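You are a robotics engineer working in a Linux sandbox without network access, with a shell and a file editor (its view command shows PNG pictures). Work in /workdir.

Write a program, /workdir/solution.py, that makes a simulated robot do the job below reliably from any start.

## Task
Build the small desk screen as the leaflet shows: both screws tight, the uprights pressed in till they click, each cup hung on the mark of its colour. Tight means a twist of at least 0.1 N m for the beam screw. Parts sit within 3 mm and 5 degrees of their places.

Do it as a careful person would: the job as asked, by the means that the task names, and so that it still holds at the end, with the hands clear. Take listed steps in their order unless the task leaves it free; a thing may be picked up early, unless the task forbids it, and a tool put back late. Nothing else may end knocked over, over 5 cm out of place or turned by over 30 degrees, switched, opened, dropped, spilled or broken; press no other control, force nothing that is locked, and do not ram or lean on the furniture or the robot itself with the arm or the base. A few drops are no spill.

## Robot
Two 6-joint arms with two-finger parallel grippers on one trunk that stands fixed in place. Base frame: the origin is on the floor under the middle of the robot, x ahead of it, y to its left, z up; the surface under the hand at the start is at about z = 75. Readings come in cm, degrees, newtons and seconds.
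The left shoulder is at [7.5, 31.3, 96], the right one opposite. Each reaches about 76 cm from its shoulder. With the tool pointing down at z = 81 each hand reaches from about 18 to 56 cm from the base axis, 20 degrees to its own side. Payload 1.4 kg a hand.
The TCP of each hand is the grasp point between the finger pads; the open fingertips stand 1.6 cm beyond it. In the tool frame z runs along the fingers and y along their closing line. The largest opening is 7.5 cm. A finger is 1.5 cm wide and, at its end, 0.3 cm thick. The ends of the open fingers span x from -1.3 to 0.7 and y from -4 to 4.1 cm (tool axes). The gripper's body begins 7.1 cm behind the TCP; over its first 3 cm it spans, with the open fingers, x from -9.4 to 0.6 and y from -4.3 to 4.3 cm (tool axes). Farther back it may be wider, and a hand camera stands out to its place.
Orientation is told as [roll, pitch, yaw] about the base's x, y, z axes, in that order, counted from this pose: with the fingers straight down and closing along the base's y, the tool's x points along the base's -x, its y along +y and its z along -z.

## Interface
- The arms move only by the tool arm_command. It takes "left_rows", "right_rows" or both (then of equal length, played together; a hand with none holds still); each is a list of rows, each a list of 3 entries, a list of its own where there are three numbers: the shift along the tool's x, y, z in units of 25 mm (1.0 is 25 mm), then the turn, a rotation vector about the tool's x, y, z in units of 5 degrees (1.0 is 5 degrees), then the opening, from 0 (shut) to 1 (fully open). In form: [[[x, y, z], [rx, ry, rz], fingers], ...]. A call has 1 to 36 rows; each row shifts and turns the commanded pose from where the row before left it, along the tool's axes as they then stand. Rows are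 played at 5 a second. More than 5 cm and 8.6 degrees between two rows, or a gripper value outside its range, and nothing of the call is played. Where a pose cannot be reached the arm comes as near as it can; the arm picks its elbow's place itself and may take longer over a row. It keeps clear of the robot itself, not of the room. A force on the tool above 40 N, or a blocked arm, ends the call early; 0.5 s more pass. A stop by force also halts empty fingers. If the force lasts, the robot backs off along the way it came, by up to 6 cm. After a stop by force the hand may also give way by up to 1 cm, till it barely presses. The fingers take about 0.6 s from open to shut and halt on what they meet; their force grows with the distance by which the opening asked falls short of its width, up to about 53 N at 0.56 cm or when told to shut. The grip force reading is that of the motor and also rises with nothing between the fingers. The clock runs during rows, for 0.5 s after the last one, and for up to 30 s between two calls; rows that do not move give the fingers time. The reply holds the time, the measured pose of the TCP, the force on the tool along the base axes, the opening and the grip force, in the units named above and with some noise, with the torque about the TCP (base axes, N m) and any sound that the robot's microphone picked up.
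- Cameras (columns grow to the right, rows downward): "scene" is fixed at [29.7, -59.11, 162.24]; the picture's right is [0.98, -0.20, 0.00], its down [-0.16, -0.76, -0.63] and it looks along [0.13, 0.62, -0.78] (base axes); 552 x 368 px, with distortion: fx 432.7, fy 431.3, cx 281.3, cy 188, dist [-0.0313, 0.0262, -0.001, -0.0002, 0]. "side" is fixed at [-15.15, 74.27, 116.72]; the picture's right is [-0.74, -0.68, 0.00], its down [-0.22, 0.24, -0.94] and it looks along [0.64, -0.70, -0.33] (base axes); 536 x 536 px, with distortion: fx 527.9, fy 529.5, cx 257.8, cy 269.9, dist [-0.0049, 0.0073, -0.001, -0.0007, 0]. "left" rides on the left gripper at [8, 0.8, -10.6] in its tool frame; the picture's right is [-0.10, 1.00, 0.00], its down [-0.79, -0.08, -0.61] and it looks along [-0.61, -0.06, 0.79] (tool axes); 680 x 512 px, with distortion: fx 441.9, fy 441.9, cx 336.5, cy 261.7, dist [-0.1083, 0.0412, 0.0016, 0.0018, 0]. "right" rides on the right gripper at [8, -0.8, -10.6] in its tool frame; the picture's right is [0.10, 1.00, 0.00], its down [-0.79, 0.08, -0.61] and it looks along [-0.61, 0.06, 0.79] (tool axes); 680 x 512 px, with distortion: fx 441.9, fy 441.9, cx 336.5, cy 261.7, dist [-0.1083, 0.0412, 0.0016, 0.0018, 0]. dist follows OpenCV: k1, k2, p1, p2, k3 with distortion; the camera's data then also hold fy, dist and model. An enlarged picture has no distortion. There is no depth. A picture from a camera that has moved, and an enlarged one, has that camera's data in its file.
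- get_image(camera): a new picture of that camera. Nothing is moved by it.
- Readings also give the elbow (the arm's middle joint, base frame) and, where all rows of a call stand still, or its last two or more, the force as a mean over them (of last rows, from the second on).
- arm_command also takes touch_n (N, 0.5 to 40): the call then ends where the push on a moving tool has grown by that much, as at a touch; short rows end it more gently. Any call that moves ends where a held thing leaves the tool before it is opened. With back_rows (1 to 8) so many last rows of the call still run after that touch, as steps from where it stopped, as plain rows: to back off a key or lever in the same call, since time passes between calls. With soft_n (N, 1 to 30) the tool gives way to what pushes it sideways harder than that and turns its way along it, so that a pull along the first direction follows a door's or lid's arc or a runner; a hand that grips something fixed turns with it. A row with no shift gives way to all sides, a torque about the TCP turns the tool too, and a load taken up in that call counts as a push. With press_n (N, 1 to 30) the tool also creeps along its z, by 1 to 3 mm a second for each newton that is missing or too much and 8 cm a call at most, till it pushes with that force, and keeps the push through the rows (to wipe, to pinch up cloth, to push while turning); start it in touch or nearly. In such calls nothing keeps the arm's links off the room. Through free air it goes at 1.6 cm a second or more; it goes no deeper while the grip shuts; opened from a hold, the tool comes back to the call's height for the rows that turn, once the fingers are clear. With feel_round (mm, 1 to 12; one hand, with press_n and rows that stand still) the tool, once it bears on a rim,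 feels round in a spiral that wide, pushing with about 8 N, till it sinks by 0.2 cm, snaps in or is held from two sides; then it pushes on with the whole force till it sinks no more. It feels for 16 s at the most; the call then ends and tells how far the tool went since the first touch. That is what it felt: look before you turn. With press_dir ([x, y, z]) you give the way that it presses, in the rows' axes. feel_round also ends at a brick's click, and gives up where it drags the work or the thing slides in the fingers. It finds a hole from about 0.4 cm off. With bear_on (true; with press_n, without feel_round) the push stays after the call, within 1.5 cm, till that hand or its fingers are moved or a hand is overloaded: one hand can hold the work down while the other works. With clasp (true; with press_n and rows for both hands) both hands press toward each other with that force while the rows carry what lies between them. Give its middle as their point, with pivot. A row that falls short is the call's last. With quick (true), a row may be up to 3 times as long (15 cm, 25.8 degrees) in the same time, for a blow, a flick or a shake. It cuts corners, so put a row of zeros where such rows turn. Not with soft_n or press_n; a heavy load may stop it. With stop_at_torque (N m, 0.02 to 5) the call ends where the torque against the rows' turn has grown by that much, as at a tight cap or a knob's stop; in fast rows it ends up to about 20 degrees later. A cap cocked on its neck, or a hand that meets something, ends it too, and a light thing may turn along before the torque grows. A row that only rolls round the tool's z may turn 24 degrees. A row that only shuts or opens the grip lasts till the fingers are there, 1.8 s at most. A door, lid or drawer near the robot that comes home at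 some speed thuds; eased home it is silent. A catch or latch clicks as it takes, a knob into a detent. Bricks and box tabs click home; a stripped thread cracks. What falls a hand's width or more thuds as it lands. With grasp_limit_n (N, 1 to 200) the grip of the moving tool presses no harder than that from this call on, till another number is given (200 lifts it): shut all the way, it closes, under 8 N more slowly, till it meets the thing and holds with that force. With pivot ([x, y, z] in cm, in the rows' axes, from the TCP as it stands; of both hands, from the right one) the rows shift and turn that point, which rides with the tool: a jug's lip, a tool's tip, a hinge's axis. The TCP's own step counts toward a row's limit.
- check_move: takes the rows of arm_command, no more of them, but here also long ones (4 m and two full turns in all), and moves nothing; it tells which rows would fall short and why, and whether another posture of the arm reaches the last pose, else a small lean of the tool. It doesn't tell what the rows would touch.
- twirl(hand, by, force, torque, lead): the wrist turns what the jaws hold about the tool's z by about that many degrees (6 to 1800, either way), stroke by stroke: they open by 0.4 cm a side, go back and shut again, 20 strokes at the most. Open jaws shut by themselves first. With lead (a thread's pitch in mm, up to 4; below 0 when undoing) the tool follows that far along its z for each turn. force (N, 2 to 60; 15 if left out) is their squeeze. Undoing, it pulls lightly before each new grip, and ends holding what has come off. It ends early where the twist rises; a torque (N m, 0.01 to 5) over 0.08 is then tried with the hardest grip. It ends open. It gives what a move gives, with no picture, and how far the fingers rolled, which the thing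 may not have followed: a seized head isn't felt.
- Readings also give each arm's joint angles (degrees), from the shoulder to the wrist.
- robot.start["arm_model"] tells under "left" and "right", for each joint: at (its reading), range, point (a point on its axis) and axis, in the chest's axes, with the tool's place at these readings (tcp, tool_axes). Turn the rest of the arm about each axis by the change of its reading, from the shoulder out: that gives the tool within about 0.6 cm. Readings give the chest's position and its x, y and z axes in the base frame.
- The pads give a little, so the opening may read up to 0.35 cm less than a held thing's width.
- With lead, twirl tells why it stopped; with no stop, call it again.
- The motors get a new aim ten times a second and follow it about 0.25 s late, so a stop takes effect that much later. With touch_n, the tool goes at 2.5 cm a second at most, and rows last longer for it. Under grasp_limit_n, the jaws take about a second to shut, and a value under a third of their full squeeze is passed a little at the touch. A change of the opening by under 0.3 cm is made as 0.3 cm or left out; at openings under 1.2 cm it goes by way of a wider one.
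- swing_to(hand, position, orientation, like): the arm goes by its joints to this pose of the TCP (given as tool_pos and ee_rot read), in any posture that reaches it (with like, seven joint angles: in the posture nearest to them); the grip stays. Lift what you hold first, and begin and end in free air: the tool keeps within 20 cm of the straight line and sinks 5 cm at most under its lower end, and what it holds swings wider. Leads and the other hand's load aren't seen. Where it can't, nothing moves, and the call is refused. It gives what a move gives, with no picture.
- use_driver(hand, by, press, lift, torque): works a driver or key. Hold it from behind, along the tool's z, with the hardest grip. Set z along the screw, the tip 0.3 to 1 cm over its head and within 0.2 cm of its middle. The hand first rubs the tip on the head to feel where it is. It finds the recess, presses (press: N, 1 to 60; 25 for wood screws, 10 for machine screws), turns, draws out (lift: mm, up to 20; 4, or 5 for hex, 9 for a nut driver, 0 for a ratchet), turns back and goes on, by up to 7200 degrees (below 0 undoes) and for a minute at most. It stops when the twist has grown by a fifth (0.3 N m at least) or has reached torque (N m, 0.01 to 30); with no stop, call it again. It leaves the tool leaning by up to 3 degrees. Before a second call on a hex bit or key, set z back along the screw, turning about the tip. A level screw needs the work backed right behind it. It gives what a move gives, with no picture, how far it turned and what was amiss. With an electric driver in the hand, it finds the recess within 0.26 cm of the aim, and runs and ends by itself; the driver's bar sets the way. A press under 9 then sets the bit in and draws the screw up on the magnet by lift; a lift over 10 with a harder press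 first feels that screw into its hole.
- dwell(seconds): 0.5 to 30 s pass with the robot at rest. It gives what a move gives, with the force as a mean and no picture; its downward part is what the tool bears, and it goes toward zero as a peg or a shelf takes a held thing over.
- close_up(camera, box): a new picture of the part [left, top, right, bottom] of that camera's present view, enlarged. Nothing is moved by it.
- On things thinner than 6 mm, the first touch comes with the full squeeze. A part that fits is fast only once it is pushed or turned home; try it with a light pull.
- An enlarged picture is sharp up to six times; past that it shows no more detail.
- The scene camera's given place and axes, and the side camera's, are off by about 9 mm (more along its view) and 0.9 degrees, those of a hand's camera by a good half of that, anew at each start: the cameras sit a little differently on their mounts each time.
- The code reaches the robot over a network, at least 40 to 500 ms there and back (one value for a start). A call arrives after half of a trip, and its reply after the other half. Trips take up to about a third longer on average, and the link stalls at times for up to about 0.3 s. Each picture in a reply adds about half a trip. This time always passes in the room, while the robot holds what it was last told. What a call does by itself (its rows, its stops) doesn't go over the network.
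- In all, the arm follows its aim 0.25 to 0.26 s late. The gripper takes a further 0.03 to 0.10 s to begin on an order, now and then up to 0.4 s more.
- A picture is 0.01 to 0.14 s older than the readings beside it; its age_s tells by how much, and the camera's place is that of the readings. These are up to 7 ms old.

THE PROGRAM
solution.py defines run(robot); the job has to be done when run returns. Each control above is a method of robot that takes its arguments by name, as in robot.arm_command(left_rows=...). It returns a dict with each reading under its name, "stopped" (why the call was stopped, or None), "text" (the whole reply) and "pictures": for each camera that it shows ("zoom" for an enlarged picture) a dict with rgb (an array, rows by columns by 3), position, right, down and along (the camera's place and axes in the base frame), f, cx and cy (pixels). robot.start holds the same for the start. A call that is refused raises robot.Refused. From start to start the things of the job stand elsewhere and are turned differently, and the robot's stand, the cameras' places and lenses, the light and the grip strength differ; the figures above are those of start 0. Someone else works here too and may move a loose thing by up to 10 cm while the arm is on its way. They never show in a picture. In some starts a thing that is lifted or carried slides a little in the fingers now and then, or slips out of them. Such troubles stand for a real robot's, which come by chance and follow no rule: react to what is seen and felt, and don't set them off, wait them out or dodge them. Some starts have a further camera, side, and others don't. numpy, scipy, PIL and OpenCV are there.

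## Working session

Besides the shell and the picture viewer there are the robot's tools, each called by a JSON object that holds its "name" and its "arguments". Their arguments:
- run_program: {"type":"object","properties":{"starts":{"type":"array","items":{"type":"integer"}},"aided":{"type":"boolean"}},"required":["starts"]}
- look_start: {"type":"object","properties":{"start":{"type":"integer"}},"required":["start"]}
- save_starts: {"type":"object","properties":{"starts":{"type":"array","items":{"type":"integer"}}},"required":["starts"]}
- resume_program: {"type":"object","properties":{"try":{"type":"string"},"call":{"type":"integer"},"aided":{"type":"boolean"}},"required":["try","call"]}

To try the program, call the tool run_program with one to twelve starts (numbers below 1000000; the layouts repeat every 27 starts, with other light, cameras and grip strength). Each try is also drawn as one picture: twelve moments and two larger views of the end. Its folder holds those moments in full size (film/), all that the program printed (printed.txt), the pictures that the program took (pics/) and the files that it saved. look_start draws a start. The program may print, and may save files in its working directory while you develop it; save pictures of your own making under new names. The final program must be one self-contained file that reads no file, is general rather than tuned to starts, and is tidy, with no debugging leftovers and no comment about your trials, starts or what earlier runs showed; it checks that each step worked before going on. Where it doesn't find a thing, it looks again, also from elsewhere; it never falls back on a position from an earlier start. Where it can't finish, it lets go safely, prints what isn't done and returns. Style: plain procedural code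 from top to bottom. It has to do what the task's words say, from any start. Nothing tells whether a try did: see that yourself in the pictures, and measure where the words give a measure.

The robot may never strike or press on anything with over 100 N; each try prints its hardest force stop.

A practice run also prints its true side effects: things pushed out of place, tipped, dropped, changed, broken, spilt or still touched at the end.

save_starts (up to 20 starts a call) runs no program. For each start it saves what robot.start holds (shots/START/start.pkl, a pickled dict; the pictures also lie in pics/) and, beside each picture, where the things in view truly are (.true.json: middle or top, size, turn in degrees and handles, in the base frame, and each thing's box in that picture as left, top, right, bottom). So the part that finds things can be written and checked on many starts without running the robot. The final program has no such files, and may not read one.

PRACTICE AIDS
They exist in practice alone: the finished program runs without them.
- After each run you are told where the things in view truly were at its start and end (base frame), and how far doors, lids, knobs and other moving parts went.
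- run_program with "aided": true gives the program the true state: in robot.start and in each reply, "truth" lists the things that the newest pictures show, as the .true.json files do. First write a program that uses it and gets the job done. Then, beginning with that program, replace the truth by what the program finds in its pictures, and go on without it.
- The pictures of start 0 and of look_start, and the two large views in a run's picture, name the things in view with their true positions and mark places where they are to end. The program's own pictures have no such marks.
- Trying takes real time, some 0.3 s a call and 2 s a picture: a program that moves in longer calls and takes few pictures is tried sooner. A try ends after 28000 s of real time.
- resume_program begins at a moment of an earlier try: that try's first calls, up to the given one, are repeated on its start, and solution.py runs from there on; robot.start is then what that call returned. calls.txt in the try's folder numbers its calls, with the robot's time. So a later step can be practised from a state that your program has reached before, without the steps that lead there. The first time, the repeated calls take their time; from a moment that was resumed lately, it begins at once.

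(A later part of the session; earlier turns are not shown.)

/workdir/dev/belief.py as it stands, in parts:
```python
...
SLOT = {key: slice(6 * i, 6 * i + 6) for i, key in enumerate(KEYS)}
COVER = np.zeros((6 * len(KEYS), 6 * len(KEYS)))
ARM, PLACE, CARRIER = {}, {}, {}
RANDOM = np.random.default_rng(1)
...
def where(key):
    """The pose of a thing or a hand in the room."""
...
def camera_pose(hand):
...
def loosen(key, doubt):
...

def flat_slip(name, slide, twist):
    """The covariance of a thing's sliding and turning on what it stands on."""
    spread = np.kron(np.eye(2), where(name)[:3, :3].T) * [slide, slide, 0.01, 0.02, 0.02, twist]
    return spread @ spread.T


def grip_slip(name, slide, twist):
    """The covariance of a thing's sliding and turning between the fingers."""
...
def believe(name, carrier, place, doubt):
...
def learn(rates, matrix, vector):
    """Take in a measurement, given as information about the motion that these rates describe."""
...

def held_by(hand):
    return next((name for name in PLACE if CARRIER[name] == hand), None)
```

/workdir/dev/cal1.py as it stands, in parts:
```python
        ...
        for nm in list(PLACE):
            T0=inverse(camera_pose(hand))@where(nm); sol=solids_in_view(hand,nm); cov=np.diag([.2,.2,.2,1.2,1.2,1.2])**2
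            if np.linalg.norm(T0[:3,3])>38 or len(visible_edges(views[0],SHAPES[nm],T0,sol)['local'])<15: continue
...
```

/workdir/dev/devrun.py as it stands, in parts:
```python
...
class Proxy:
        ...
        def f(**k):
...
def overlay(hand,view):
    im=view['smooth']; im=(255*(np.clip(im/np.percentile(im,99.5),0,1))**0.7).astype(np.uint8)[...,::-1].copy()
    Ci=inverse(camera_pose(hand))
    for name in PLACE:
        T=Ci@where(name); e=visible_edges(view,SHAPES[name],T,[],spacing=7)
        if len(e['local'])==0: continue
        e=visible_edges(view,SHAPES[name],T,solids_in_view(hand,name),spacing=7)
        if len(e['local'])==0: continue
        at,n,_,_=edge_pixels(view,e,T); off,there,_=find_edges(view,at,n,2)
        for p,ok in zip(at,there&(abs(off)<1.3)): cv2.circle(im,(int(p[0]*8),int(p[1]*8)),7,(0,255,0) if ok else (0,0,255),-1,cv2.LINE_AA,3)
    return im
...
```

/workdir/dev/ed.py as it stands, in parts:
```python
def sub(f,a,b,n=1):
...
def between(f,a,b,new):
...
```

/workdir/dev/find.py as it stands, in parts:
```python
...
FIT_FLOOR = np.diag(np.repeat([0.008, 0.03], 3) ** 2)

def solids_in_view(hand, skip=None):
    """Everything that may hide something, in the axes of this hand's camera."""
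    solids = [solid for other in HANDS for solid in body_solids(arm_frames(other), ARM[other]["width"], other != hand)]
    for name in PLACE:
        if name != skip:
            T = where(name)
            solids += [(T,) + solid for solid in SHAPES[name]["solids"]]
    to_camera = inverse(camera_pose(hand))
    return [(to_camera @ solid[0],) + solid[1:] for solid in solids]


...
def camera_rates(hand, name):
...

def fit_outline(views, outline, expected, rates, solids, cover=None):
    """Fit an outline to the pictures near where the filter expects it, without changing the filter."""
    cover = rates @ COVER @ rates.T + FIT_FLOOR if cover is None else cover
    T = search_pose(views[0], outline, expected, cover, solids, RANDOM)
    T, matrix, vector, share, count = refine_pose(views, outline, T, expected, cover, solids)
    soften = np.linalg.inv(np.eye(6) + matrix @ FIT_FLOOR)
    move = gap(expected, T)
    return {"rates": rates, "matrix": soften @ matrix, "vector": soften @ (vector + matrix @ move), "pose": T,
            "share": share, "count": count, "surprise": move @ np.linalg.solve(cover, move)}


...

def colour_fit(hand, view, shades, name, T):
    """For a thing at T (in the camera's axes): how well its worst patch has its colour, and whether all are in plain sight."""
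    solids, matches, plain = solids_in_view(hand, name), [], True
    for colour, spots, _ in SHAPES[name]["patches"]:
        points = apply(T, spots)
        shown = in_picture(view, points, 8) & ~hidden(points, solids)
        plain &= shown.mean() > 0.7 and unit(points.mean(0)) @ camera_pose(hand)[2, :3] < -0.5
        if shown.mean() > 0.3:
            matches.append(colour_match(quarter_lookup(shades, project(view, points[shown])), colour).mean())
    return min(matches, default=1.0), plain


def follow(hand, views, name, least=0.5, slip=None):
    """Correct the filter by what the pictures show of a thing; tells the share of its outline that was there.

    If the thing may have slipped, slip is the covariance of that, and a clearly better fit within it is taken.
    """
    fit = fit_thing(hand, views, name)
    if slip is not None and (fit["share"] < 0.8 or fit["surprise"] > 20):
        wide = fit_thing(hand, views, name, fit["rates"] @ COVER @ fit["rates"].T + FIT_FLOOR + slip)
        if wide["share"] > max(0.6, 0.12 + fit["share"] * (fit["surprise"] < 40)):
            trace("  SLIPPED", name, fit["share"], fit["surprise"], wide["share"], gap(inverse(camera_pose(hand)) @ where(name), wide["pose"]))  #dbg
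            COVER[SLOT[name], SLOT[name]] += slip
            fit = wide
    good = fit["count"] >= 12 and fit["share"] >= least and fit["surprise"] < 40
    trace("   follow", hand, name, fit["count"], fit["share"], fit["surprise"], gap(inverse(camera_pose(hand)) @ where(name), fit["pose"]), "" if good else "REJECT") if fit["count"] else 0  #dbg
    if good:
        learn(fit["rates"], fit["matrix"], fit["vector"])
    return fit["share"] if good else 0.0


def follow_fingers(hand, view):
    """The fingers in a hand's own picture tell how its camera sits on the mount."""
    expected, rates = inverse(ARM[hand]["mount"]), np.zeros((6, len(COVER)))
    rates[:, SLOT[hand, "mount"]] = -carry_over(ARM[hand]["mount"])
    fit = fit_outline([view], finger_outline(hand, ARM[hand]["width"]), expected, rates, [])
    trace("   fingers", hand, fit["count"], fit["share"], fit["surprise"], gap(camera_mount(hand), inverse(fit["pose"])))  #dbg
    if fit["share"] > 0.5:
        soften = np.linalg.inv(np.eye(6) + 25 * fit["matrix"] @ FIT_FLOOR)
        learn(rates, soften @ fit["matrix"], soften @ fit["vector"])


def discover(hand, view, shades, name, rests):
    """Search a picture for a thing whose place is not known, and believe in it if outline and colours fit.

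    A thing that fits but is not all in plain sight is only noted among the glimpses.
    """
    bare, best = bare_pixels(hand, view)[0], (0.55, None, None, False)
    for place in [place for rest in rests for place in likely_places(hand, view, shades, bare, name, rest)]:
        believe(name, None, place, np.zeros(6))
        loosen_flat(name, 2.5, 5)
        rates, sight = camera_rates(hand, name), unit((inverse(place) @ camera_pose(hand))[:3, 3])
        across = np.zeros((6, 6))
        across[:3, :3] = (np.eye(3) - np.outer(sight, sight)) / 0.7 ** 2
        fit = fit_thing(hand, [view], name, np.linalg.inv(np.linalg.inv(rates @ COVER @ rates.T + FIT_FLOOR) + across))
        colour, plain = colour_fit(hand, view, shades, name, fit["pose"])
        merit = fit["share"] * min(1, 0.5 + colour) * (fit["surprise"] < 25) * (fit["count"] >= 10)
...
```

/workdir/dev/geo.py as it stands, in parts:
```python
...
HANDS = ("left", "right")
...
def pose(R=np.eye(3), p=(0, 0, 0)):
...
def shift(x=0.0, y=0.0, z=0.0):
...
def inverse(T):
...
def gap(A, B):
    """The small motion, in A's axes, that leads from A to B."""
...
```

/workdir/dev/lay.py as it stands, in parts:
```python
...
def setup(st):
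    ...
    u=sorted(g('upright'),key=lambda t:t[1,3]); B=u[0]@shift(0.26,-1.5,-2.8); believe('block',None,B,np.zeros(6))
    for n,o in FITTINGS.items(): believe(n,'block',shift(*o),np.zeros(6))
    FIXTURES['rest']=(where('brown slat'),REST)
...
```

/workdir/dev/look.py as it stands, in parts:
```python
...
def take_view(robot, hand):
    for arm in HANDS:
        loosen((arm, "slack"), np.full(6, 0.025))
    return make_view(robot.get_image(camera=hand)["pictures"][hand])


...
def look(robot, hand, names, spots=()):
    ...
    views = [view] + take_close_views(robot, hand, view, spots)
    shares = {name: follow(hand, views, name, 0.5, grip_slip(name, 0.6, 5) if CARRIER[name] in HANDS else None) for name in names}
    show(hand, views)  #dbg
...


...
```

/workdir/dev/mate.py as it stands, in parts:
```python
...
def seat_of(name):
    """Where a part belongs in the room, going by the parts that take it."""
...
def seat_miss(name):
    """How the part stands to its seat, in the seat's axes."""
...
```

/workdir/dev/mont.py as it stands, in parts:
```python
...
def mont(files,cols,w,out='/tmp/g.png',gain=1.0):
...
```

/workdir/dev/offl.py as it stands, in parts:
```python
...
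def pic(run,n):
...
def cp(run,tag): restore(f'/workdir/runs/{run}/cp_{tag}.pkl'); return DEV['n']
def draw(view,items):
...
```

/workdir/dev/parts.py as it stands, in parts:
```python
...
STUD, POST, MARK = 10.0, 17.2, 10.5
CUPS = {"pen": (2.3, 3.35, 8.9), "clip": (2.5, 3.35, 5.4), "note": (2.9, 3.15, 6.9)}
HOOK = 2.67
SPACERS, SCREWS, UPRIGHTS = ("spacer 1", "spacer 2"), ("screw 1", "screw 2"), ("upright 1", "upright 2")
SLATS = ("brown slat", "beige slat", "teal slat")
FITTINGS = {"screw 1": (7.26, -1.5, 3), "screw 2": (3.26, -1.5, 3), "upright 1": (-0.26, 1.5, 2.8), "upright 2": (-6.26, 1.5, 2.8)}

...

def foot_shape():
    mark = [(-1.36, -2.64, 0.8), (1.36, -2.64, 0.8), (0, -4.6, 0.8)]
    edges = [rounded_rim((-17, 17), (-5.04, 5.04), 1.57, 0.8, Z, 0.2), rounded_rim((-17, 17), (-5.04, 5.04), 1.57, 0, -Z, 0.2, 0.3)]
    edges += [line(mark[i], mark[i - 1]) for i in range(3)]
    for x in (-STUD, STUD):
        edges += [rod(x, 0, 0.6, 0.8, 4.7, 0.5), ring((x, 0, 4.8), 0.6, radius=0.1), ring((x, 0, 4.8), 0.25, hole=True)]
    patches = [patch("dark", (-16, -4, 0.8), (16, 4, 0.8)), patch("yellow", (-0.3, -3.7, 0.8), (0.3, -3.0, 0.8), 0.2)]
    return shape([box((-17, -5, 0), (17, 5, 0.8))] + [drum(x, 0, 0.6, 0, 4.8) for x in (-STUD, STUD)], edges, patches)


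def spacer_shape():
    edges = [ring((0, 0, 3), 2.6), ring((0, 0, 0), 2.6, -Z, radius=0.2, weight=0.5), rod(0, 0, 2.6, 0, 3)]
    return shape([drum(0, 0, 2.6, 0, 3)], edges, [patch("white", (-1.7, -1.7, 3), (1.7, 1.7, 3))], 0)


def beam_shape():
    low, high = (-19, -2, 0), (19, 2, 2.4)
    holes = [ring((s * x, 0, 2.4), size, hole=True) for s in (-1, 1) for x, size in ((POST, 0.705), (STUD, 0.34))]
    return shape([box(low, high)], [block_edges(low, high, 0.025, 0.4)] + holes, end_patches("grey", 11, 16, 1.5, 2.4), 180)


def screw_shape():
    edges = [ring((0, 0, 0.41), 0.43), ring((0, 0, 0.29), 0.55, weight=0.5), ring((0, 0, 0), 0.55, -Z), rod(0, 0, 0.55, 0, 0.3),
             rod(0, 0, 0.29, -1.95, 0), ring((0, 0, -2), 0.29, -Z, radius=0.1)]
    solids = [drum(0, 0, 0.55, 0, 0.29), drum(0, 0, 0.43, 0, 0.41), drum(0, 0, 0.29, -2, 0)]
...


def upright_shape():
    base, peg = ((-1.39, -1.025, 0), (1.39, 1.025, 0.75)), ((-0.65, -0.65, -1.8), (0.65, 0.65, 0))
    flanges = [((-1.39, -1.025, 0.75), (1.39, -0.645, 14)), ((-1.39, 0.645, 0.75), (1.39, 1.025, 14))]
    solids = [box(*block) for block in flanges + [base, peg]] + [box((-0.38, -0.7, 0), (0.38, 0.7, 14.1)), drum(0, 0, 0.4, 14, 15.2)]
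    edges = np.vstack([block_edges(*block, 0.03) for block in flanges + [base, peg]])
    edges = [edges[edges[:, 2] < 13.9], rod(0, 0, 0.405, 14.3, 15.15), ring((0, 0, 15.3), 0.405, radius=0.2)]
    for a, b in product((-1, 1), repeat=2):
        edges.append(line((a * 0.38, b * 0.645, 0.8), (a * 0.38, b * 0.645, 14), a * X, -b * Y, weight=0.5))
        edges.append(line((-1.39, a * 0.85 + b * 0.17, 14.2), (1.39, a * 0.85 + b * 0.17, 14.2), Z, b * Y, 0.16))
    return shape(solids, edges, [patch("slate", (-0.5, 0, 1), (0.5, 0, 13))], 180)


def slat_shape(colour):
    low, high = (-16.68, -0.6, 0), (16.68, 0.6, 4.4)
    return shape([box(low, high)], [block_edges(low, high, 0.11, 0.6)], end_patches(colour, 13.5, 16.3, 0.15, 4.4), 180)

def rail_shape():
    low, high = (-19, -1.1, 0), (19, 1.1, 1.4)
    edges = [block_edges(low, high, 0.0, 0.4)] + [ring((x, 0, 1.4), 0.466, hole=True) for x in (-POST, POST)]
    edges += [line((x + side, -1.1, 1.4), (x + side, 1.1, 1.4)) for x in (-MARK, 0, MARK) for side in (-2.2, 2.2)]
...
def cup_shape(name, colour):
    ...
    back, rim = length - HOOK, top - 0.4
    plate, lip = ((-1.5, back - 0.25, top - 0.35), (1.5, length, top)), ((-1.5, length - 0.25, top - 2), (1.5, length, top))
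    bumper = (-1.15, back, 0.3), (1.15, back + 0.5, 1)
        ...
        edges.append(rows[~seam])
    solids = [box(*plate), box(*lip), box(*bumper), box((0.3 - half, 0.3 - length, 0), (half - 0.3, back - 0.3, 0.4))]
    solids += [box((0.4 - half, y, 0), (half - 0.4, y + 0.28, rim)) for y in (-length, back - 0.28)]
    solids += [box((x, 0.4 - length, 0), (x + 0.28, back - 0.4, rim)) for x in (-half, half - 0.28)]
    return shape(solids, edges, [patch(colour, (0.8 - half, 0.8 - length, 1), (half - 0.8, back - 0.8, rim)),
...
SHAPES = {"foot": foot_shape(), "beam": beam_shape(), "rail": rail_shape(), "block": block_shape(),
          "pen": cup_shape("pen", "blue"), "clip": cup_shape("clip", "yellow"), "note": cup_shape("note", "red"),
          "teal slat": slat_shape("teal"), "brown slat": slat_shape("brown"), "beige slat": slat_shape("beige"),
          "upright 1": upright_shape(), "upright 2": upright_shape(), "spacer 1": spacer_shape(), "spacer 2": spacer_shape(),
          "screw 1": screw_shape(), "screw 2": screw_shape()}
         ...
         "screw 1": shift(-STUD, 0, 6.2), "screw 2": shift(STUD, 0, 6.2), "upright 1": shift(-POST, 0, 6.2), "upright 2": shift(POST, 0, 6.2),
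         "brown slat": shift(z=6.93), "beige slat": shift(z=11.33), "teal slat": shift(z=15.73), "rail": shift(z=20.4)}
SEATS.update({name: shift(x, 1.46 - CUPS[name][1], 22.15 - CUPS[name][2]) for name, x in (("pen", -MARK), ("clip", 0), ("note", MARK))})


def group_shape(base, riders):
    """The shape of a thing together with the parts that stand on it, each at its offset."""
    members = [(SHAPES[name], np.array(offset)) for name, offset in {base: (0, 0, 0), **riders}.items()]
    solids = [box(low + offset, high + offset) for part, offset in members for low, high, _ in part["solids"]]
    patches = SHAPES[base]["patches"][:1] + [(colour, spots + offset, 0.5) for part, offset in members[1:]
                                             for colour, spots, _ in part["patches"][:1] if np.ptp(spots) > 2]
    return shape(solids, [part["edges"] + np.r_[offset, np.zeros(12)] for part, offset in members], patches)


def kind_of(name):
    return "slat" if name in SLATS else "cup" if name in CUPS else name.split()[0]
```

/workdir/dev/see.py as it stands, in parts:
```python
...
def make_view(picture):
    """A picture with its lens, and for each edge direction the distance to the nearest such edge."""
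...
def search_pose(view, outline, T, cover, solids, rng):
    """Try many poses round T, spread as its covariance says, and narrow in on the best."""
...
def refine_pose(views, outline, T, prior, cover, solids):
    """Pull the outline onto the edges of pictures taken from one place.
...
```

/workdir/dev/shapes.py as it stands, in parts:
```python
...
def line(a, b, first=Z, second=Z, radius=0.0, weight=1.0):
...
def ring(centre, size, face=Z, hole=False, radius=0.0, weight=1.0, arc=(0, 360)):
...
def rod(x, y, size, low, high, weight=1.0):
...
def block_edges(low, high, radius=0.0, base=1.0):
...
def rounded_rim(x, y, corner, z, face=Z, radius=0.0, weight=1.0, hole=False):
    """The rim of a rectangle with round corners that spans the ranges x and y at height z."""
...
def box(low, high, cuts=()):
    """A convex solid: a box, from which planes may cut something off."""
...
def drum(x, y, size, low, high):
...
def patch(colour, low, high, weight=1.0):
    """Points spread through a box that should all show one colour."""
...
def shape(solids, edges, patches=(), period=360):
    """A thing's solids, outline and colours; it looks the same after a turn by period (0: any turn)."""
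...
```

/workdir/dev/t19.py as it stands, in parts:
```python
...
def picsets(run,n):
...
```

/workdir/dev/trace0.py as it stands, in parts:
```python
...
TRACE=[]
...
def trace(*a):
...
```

View /tmp/g.png

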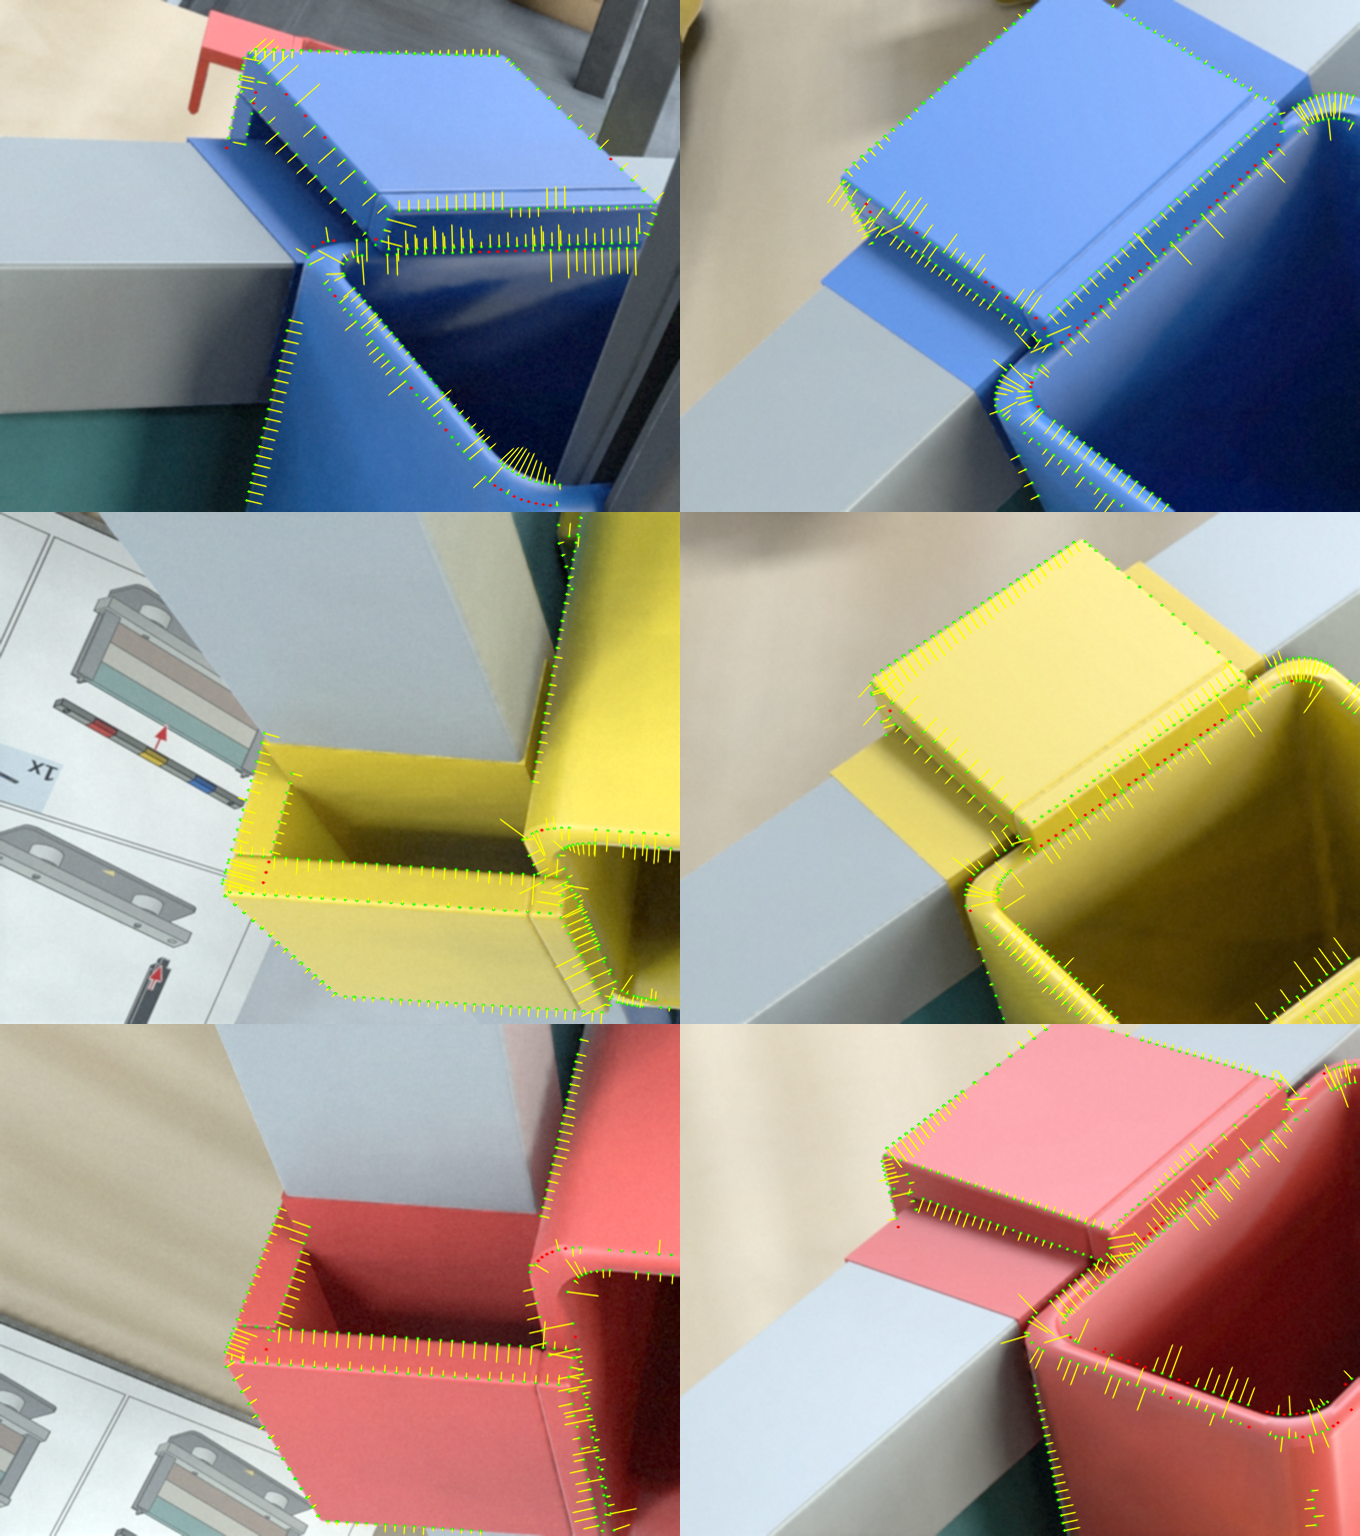

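```bash
cd /workdir/dev; python3 - <<'E'
import ed
P='parts.py'
ed.sub(P,'HOOK = 2.67\n','HOOK, LIP = 2.68, 0.36\n')
ed.between(P,'def foot_shape','def beam_shape','''def foot_shape():
    mark = [(-1.3, -2.69, 0.8), (1.3, -2.69, 0.8), (0, -4.62, 0.8)]
    edges = [rounded_rim((-17, 17), (-5, 5), 1.56, 0.8, Z, 0.13), rounded_rim((-17, 17), (-5, 5), 1.56, 0, -Z, 0.13, 0.3)]
    edges += [line(mark[i], mark[i - 1]) for i in range(3)]
    for x in (-STUD, STUD):
        edges += [rod(x, 0, 0.6, 0.8, 4.6, 0.5), ring((x, 0, 4.79), 0.6, radius=0.16), ring((x, 0, 4.79), 0.29, hole=True)]
    patches = [patch("dark", (-16, -4, 0.8), (16, 4, 0.8)), patch("yellow", (-0.3, -3.7, 0.8), (0.3, -3.0, 0.8), 0.2)]
    return shape([box((-17, -5, 0), (17, 5, 0.8))] + [drum(x, 0, 0.6, 0, 4.8) for x in (-STUD, STUD)], edges, patches)


def spacer_shape():
    edges = [ring((0, 0, 3), 2.6, radius=0.045), ring((0, 0, 0), 2.6, -Z, radius=0.045, weight=0.5), rod(0, 0, 2.6, 0, 3),
             ring((0, 0, 3), 0.75, hole=True)]
    return shape([drum(0, 0, 2.6, 0, 3)], edges, [patch("white", (-1.7, -1.7, 3), (1.7, 1.7, 3))], 0)


''')
ed.sub(P,'(POST, 0.705)','(POST, 0.718)')
ed.sub(P,'ring((0, 0, 0.41), 0.43), ring((0, 0, 0.29), 0.55, weight=0.5)','ring((0, 0, 0.41), 0.44), ring((0, 0, 0.28), 0.55, weight=0.5)')
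ed.sub(P,'rod(0, 0, 0.29, -1.95, 0), ring((0, 0, -2), 0.29, -Z, radius=0.1)','rod(0, 0, 0.3, -1.95, 0), ring((0, 0, -2), 0.3, -Z, radius=0.1)')
ed.between(P,'def upright_shape','def slat_shape','''def upright_shape():
    base, peg = ((-1.39, -1.05, 0), (1.39, 1.05, 0.7)), ((-0.67, -0.67, -1.8), (0.67, 0.67, 0))
    flanges = [((-1.39, -1.05, 0.7), (1.39, -0.655, 14)), ((-1.39, 0.655, 0.7), (1.39, 1.05, 14))]
    solids = [box(*block) for block in flanges + [base, peg]] + [box((-0.38, -0.7, 0), (0.38, 0.7, 14.1)), drum(0, 0, 0.4, 14, 15.2)]
    edges = np.vstack([block_edges(*block, 0.015) for block in flanges + [base, peg]])
    edges = [edges[edges[:, 2] < 13.9], rod(0, 0, 0.403, 14.3, 15.15), ring((0, 0, 15.3), 0.403, radius=0.19)]
    edges += [line((a * 0.38, -0.655, 0.7), (a * 0.38, 0.655, 0.7), a * X, Z, weight=0.5) for a in (-1, 1)]
    for a, b in product((-1, 1), repeat=2):
        edges.append(line((a * 0.38, b * 0.655, 0.8), (a * 0.38, b * 0.655, 14), a * X, -b * Y, weight=0.5))
        edges.append(line((-1.39, a * 0.85 + b * 0.2, 14.18), (1.39, a * 0.85 + b * 0.2, 14.18), Z, b * Y, 0.13))
    return shape(solids, edges, [patch("slate", (-0.5, 0, 1), (0.5, 0, 13))], 180)


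''')
ed.sub(P,'block_edges(low, high, 0.11, 0.6)','block_edges(low, high, 0.08, 0.6)')
ed.sub(P,'block_edges(low, high, 0.0, 0.4)] + [ring((x, 0, 1.4), 0.466','block_edges(low, high, 0.025, 0.4)] + [ring((x, 0, 1.4), 0.478')
ed.between(P,'    plate, lip = ((-1.5','    solids = [box(*plate)','''    plate, lip = ((-1.5, back - 0.3, rim), (1.5, length, top)), ((-1.5, length - LIP, top - 1.9), (1.5, length, top))
    bumper = (-1.17, back, 0.26), (1.17, back + 0.5, 0.95)
    edges = [rounded_rim((-half, half), (-length, back), 0.51, rim, Z, 0.1),
             rounded_rim((0.3 - half, half - 0.3), (0.3 - length, back - 0.3), 0.36, rim, Z, 0.1, 0.5, True),
             rounded_rim((-half, half), (-length, back), 0.51, 0, -Z, 0.32, 0.4)]
    edges += [line((s * half, y, 0), (s * half, y, rim), s * X, out, 0.51) for s in (-1, 1) for y, out in ((-length, -Y), (back, Y))]
    for low, high in (plate, lip, bumper):
        rows = block_edges(low, high, 0.02)
        seam = (abs(rows[:, 1] - length + LIP) < 0.05) & (rows[:, 2] > top - 0.1) & (abs(rows[:, 3]) > 0.9)
        edges.append(rows[~seam])
''')
ed.sub(P,'(half - 0.4, y + 0.28, rim))','(half - 0.4, y + 0.28, rim - 0.03))')
ed.sub(P,'(x + 0.28, back - 0.4, rim))','(x + 0.28, back - 0.4, rim - 0.03))')
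ed.sub(P,'shift(z=6.93), "beige slat": shift(z=11.33), "teal slat": shift(z=15.73)','shift(z=6.9), "beige slat": shift(z=11.3), "teal slat": shift(z=15.7)')
ed.sub(P,'SEATS.update({name: shift(x, 1.46 - CUPS[name][1], 22.15 - CUPS[name][2]) for name, x in (("pen", -MARK), ("clip", 0), ("note", MARK))})',
 'SEATS.update({name: shift(x, (HOOK + LIP) / 2 - CUPS[name][1], 22.2 - CUPS[name][2]) for name, x in zip(CUPS, (-MARK, 0, MARK))})')
ed.between(P,'def group_shape','def kind_of','''def group_shape(base, riders):
    """The shape of a thing together with the parts that stand on it, each at its pose."""
    solids, edges, patches = list(SHAPES[base]["solids"]), [SHAPES[base]["edges"]], list(SHAPES[base]["patches"][:1])
    for name, T in riders.items():
        part, offset = SHAPES[name], T[:3, 3]
        rows = part["edges"].copy()
        rows[:, :12] = (rows[:, :12].reshape(-1, 4, 3) @ T[:3, :3].T).reshape(-1, 12) + np.r_[offset, np.zeros(9)]
        edges.append(rows)
        solids += [box(low + offset, high + offset, cuts @ shift(*-offset)) for low, high, cuts in part["solids"]]
        patches += [(colour, spots + offset, 0.5) for colour, spots, _ in part["patches"][:1] if np.ptp(spots) > 2]
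    return shape(solids, edges, patches, 360 if riders else SHAPES[base]["period"])


''')
ed.sub(P,'FITTINGS = {"screw 1": (7.26, -1.5, 3), "screw 2": (3.26, -1.5, 3), "upright 1": (-0.26, 1.5, 2.8), "upright 2": (-6.26, 1.5, 2.8)}',
 'FITTINGS = {"screw 1": shift(7.26, -1.5, 3), "screw 2": shift(3.26, -1.5, 3),\n            "upright 1": shift(-0.26, 1.5, 2.8), "upright 2": shift(-6.26, 1.5, 2.8)}')
ed.sub('lay.py',"believe(n,'block',shift(*o),np.zeros(6))","believe(n,'block',o,np.zeros(6))")

ed.sub('belief.py','def held_by(hand):','''def riders_of(name):
    return {other: PLACE[other] for other in PLACE if CARRIER[other] == name}


def held_by(hand):''')
ed.sub('belief.py','return next((name for name in PLACE if CARRIER[name] == hand), None)','return next(iter(riders_of(hand)), None)')

F='find.py'
ed.sub(F,'def solids_in_view(hand, skip=None):','def solids_in_view(hand, skip=()):')
ed.sub(F,'        if name != skip:\n','        if name not in skip:\n')
ed.between(F,'def fit_outline','def colour_fit','''def fit_outline(views, outline, expected, rates, solids, widening=0, floor=FIT_FLOOR):
    """Fit an outline to the pictures near where the filter expects it, without changing the filter."""
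    cover = rates @ COVER @ rates.T + floor + widening
    T = search_pose(views[0], outline, expected, cover, solids, RANDOM)
    T, matrix, vector, share, count = refine_pose(views, outline, T, expected, cover, solids)
    soften = np.linalg.inv(np.eye(6) + matrix @ floor)
    move = gap(expected, T)
    return {"rates": rates, "matrix": soften @ matrix, "vector": soften @ (vector + matrix @ move), "pose": T,
            "share": share, "count": count, "surprise": move @ np.linalg.solve(cover, move)}


def fit_thing(hand, views, name, widening=0):
    """Fit a thing, as one piece with the parts that ride on it."""
    riders, expected = riders_of(name), inverse(camera_pose(hand)) @ where(name)
    return fit_outline(views, group_shape(name, riders), expected, camera_rates(hand, name), solids_in_view(hand, [name, *riders]),
                       widening, FIT_FLOOR * (6 if riders else 1))


''')
ed.sub(F,'solids, matches, plain = solids_in_view(hand, name), [], True','solids, matches, plain = solids_in_view(hand, [name]), [], True')
ed.between(F,'def follow(','def follow_fingers','''def follow(hand, views, name, least=0.5, may_slip=False):
    """Correct the filter by what the pictures show of a thing; tells the share of its outline that was there.

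    Where it may have slipped, in the fingers or on the table, a clearly better fit farther off is taken.
    """
    fit = fit_thing(hand, views, name)
    if may_slip and CARRIER[name] in (None, *HANDS) and fit["count"] >= 12 and (fit["share"] < 0.75 or fit["surprise"] > 25):
        slip = grip_slip(name, 0.6, 5) if CARRIER[name] else flat_slip(name, 0.8, 4)
        wide = max((fit_thing(hand, views, name, size * slip) for size in (0.1, 1)), key=lambda trial: trial["share"])
        if wide["count"] >= 20 and wide["share"] > max(0.62, 0.12 + fit["share"] * (fit["surprise"] < 40)):
            trace("  SLIPPED", hand, name, fit["share"], fit["surprise"], wide["share"], gap(inverse(camera_pose(hand)) @ where(name), wide["pose"]))  #dbg
            COVER[SLOT[name], SLOT[name]] += slip
            loosen_arms(0.12)
            fit = wide
    good = fit["count"] >= 12 and fit["share"] >= least and fit["surprise"] < 40
    trace("   follow", hand, name, fit["count"], fit["share"], fit["surprise"], gap(inverse(camera_pose(hand)) @ where(name), fit["pose"]), "" if good else "REJECT") if fit["count"] else 0  #dbg
    if good:
        learn(fit["rates"], fit["matrix"], fit["vector"])
    return fit["share"] if good else 0.0


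''')
ed.sub('belief.py','def flat_slip(','''def loosen_arms(degrees):
    for hand in HANDS:
        loosen((hand, "slack"), np.full(6, degrees))


def flat_slip(''')
ed.sub(F,'''        fit = fit_thing(hand, [view], name, np.linalg.inv(np.linalg.inv(rates @ COVER @ rates.T + FIT_FLOOR) + across))
''','''        cover = rates @ COVER @ rates.T + FIT_FLOOR
        fit = fit_thing(hand, [view], name, np.linalg.inv(np.linalg.inv(cover) + across) - cover)
''')
ed.sub('look.py','''    for arm in HANDS:
        loosen((arm, "slack"), np.full(6, 0.025))
''','''    loosen_arms(0.025)
''')
ed.sub('look.py','''    shares = {name: follow(hand, views, name, 0.5, grip_slip(name, 0.6, 5) if CARRIER[name] in HANDS else None) for name in names}''','''    shares = {name: follow(hand, views, name, 0.5, True) for name in names}''')
ed.sub('devrun.py','solids_in_view(hand,name),spacing','solids_in_view(hand,[name]),spacing')
ed.sub('t19.py','solids_in_view(hand,nm)','solids_in_view(hand,[nm])')
ed.sub('cal1.py','solids_in_view(hand,nm)','solids_in_view(hand,[nm])')
E
cat > t20.py <<'E'
from t19 import *
import time,trace0,sys
trace0.TRACE.append(sys.stdout)
# start 4: foot slid during tightening; does the group fit recover?
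for run,tag in (('035_start4','done_screw 1'),('035_start1','done_upright 2'),('035_start1','entered_brown slat'),('035_start6','entered_spacer 1'),('035_start2','entered_spacer 1')):
    n=cp(run,tag); print(run,tag)
    for rep in range(2):
      for s in picsets(run,n):
        if n-s[-1]>14: continue
        views=[make_view(pic(run,k)) for k in s[1:]]; loosen_arms(0.025)
        for nm in ['foot']+[k for k in PLACE if CARRIER[k] in HANDS]:
            t=time.time(); follow(s[0],views,nm,0.5,True)
E
python3 t20.py
```

```text
035_start4 done_screw 1
   follow left foot 662 0.20 0.08 [-0.02 -0.01 -0.00 -0.01 -0.01 0.03] REJECT
   follow left foot 661 0.21 0.08 [-0.02 -0.01 -0.00 -0.01 -0.01 0.03] REJECT
035_start1 done_upright 2
   follow left foot 843 0.84 0.49 [-0.00 0.01 -0.01 0.02 0.02 0.05] 
   follow left foot 843 0.84 0.44 [0.00 0.01 -0.01 0.02 0.02 0.04] 
035_start1 entered_brown slat
   follow right foot 124 0.95 1.69 [0.04 0.01 -0.02 0.08 -0.07 0.01] 
   follow right brown slat 165 0.66 0.75 [-0.00 -0.00 0.00 0.01 -0.03 -0.05] 
   follow left foot 1159 0.86 0.57 [-0.01 -0.01 0.01 0.02 0.03 0.05] 
   follow left brown slat 578 0.73 3.40 [0.03 -0.03 -0.01 0.05 -0.11 0.06] 
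   follow right foot 125 0.95 1.85 [0.04 -0.02 -0.01 0.07 -0.05 0.04] 
  SLIPPED right brown slat 0.61 0.30 0.77 [-0.19 -0.06 -0.39 0.67 3.21 -1.09]
   follow right brown slat 189 0.77 1.68 [-0.19 -0.06 -0.39 0.67 3.21 -1.09] 
   follow left foot 1113 0.86 0.23 [-0.01 -0.01 0.01 0.01 0.04 0.03] 
   follow left brown slat 579 0.70 9.81 [0.21 -0.01 0.44 -0.05 -3.36 1.05] 
035_start6 entered_spacer 1
   follow left foot 272 0.94 0.75 [-0.01 -0.00 0.00 0.00 0.05 0.01] 
   follow left spacer 1 386 0.91 23.62 [-0.19 -0.08 -0.18 0.05 0.75 -0.00] 
   follow right foot 252 0.98 0.93 [0.03 0.00 -0.01 0.01 -0.02 0.02] 
   follow right spacer 1 355 0.98 2.92 [-0.04 -0.01 0.04 -0.06 0.10 -0.42] 
   follow left foot 307 0.97 0.89 [-0.00 -0.00 0.02 0.03 0.04 -0.00] 
   follow left spacer 1 387 0.91 0.74 [-0.01 -0.00 -0.01 -0.01 0.08 -0.13] 
   follow right foot 252 0.98 0.38 [0.01 0.00 -0.01 0.01 -0.01 0.01] 
   follow right spacer 1 355 0.98 0.66 [-0.01 -0.00 0.02 -0.03 0.03 -0.36] 
035_start2 entered_spacer 1
   follow left foot 253 0.93 2.02 [-0.03 -0.02 -0.00 -0.04 0.07 0.00] 
   follow left spacer 1 352 0.89 22.72 [-0.20 -0.09 -0.23 -0.37 0.78 -3.35] 
   follow right foot 240 0.83 0.94 [0.02 0.00 -0.00 -0.01 -0.07 -0.03] 
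   follow right spacer 1 344 0.95 2.79 [-0.05 -0.00 0.04 0.12 0.10 -0.14] 
   follow left foot 235 0.99 1.29 [-0.02 0.01 0.02 0.01 0.05 -0.00] 
   follow left spacer 1 353 0.94 1.54 [-0.01 -0.01 -0.01 0.05 0.12 -0.07] 
   follow right foot 239 0.82 0.42 [0.01 -0.00 0.00 -0.00 -0.04 -0.01] 
   follow right spacer 1 345 0.96 0.66 [-0.02 0.00 0.02 0.06 0.03 0.02] 
```

```bash
cd /workdir/dev; cat > t21.py <<'E'
from t19 import *
ims=[]
for run,tag in (('035_start1','entered_brown slat'),('035_start5','entered_brown slat')):
    n=cp(run,tag); nm=tag[8:]; S=picsets(run,n)
    for s in S[::-1]:
        views=[make_view(pic(run,k)) for k in s[1:]]; loosen_arms(0.025); hand=s[0]
        if CARRIER[nm]!=hand: loosen(nm,[.2,.2,.2,1,1.5,.5])
        follow(hand,views,'foot'); f=fit_thing(hand,views,nm); print(hand,f['share'],f['count'],gap(inverse(camera_pose(hand))@where(nm),f['pose']))
        learn(f['rates'],f['matrix'],f['vector'])
        Ci=inverse(camera_pose(hand))
        if CARRIER[nm]==hand or run[-1]=='1': ims+=[draw(v,[(SHAPES[k],Ci@where(k),solids_in_view(hand,[k])) for k in [nm]+list(UPRIGHTS)]) for v in views]
    print(seat_miss(nm))
mont.mont(ims,2,680)
E
python3 t21.py
```

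```text
left 0.7035845817993434 579 [ 0.07 -0.18  0.09  0.13 -0.34 -0.22]
right 0.25619471014640083 158 [ 0.    0.07 -0.04 -0.23  0.04  0.07]
[ 0.19  0.06 12.49  0.05 -3.93 -0.44]
left 0.6658944747099876 585 [ 0.   -0.17  0.12  0.17  0.17  0.07]
right 0.4071948098230561 133 [ 0.04  0.09 -0.06 -0.09  0.37  0.49]
[ 0.09  0.04 12.99  0.25 -1.91  0.4 ]
```

View /tmp/g.png

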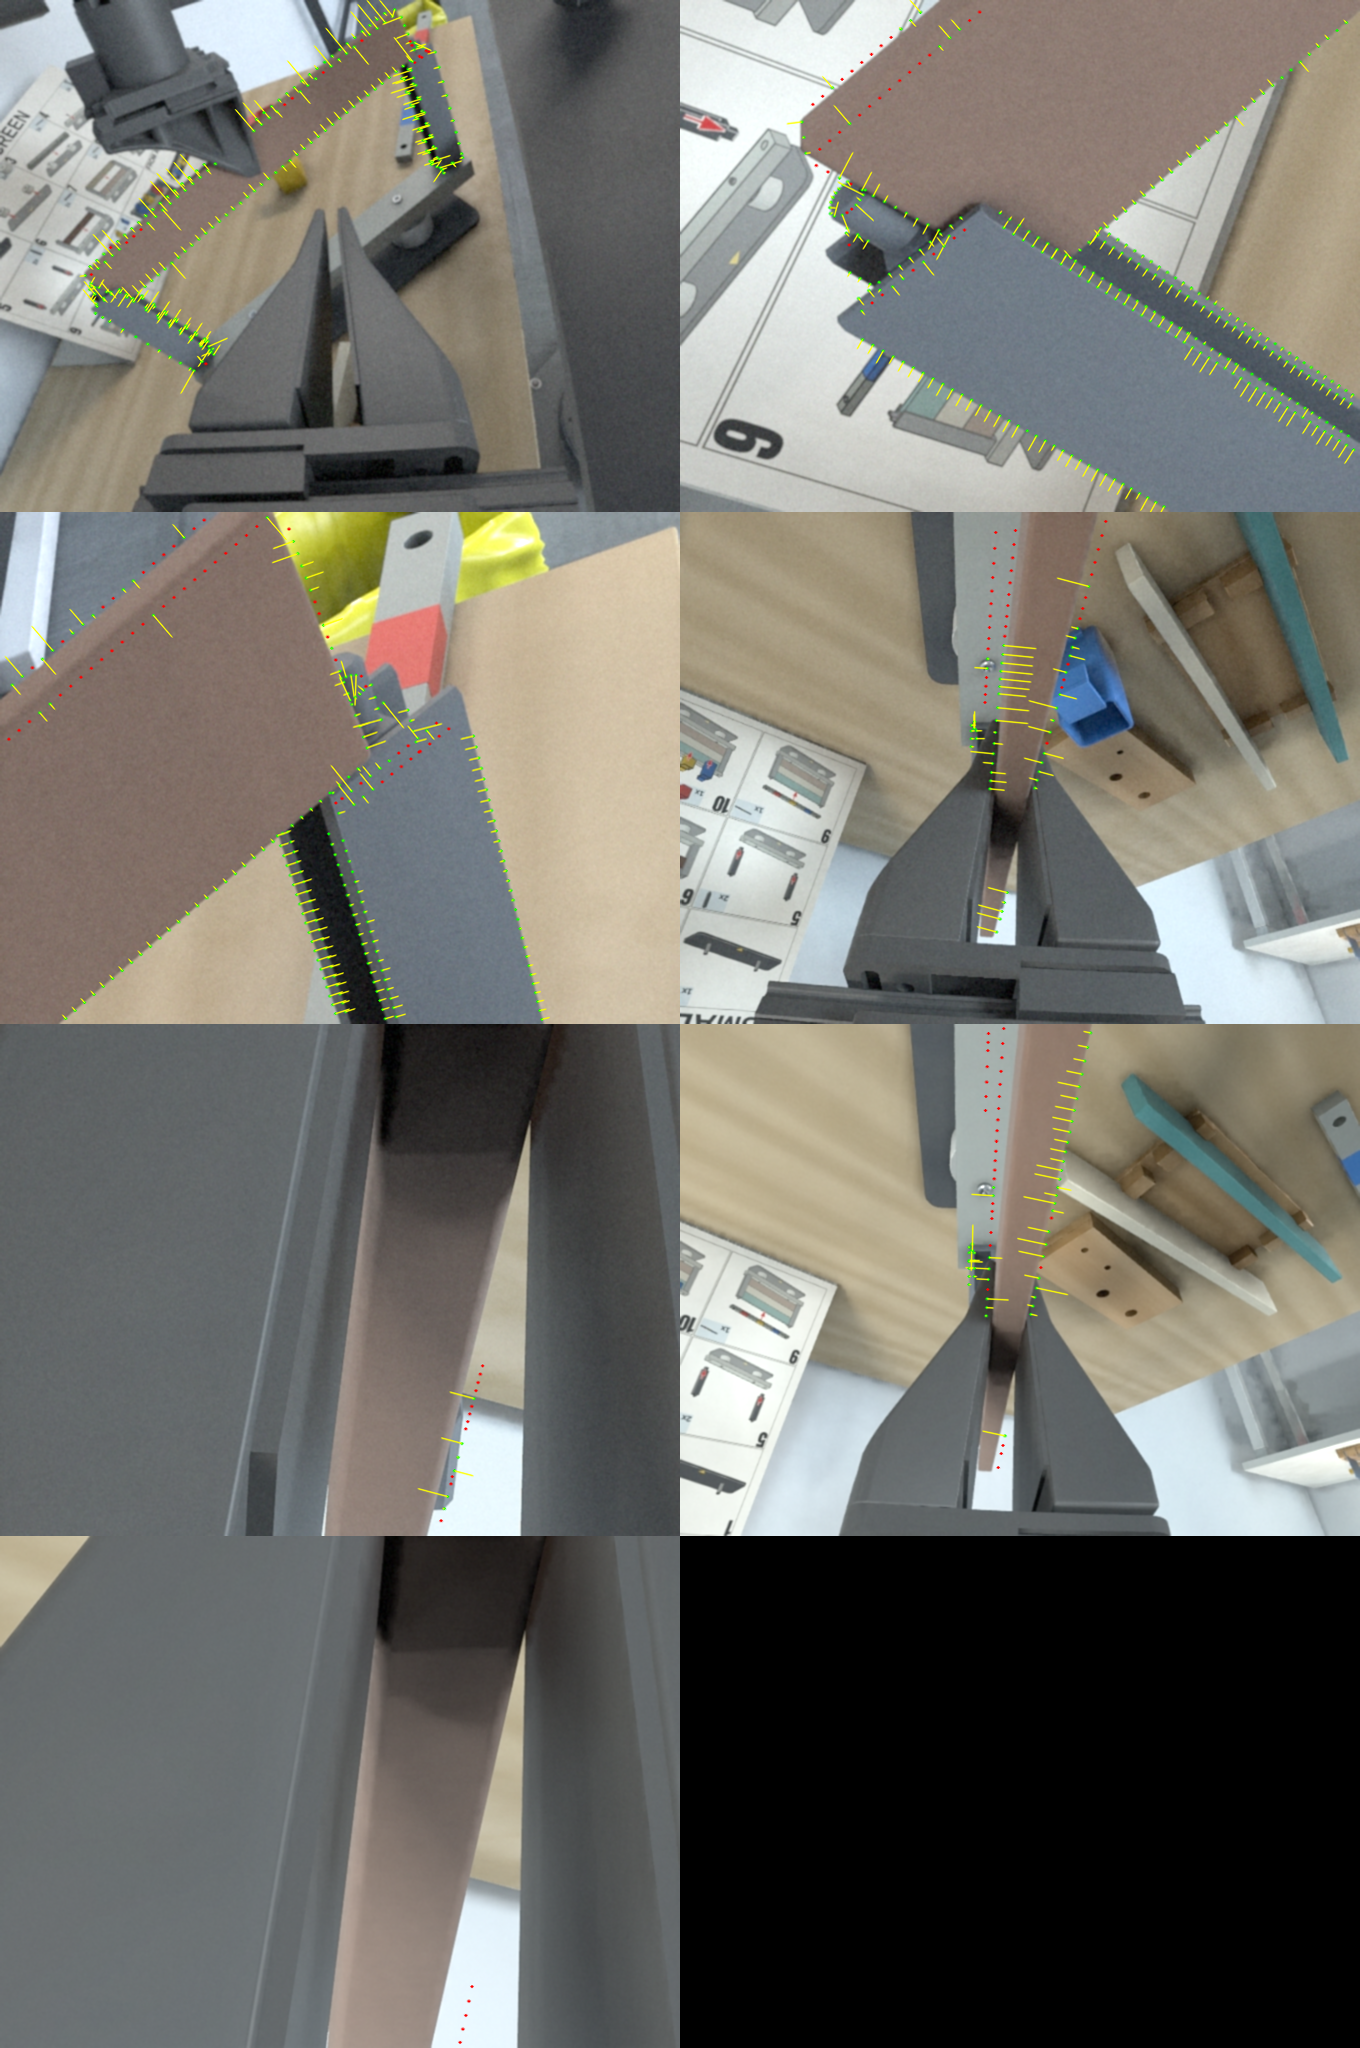

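```bash
cd /workdir/dev; cat > t22.py <<'E'
from t19 import *
ims=[]
for run,tag in (('035_start1','entered_brown slat'),('035_start5','entered_brown slat'),('035_start5','entered_beige slat'),('032_start0','entered_brown slat'),('033_start0','entered_beige slat'),('033_start0','entered_teal slat')):
    n=cp(run,tag); nm=tag[8:]; S=picsets(run,n)
    for s in S:
        hand=s[0]
        if CARRIER[nm]==hand: continue
        views=[make_view(pic(run,k)) for k in s[1:]]; loosen_arms(0.025)
        follow(hand,views,'foot'); Ci=inverse(camera_pose(hand))
        fs=[fit_thing(hand,views,nm,np.diag([.3,.4,.4,4,1,1])**2) for _ in range(4)]
        f=max(fs,key=lambda f:f['share']); print(run,tag,[round(x['share'],2) for x in fs],f['count'],gap(Ci@where(nm),f['pose']),gap(Ci@seat_of(nm),f['pose']))
        if len(ims)<6: ims+=[draw(v,[(SHAPES[nm],f['pose'],solids_in_view(hand,[nm]))]) for v in views[1:]]
mont.mont(ims,2,680)
E
python3 t22.py
```

```text
035_start1 entered_brown slat [np.float64(0.62), np.float64(0.71), np.float64(0.58), np.float64(0.6)] 574 [ 0.03 -0.34  0.16 -2.19 -0.37 -0.28] [ 0.15 -0.14 12.58 -2.06 -4.03 -0.63]
035_start5 entered_brown slat [np.float64(0.47), np.float64(0.55), np.float64(0.46), np.float64(0.55)] 582 [ 0.05 -0.26  0.14 -1.37  0.53  0.59] [ 0.09 -0.13 13.07 -1.2  -1.92  0.4 ]
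035_start5 entered_beige slat [np.float64(0.55), np.float64(0.53), np.float64(0.54), np.float64(0.55)] 644 [-0.28  0.49  0.45 -2.39 -0.13  0.27] [-0.04  1.1   8.75 -0.97 -0.11  0.03]
032_start0 entered_brown slat [np.float64(0.58), np.float64(0.58), np.float64(0.59), np.float64(0.58)] 483 [-0.05 -0.15 -0.19  1.16  0.28 -0.21] [-0.13 -0.35 12.75 -0.65  0.61  0.48]
033_start0 entered_beige slat [np.float64(0.66), np.float64(0.66), np.float64(0.63), np.float64(0.63)] 342 [-0.13 -0.21 -0.34  2.57  0.76 -0.59] [-0.13 -0.29  7.61 -2.17  0.37 -0.51]
033_start0 entered_teal slat [np.float64(0.48), np.float64(0.63), np.float64(0.52), np.float64(0.59)] 231 [-0.37 -0.4  -0.31 -1.24 -3.27 -0.81] [-0.47 -0.46  3.89 -4.7  -3.21 -0.62]
```

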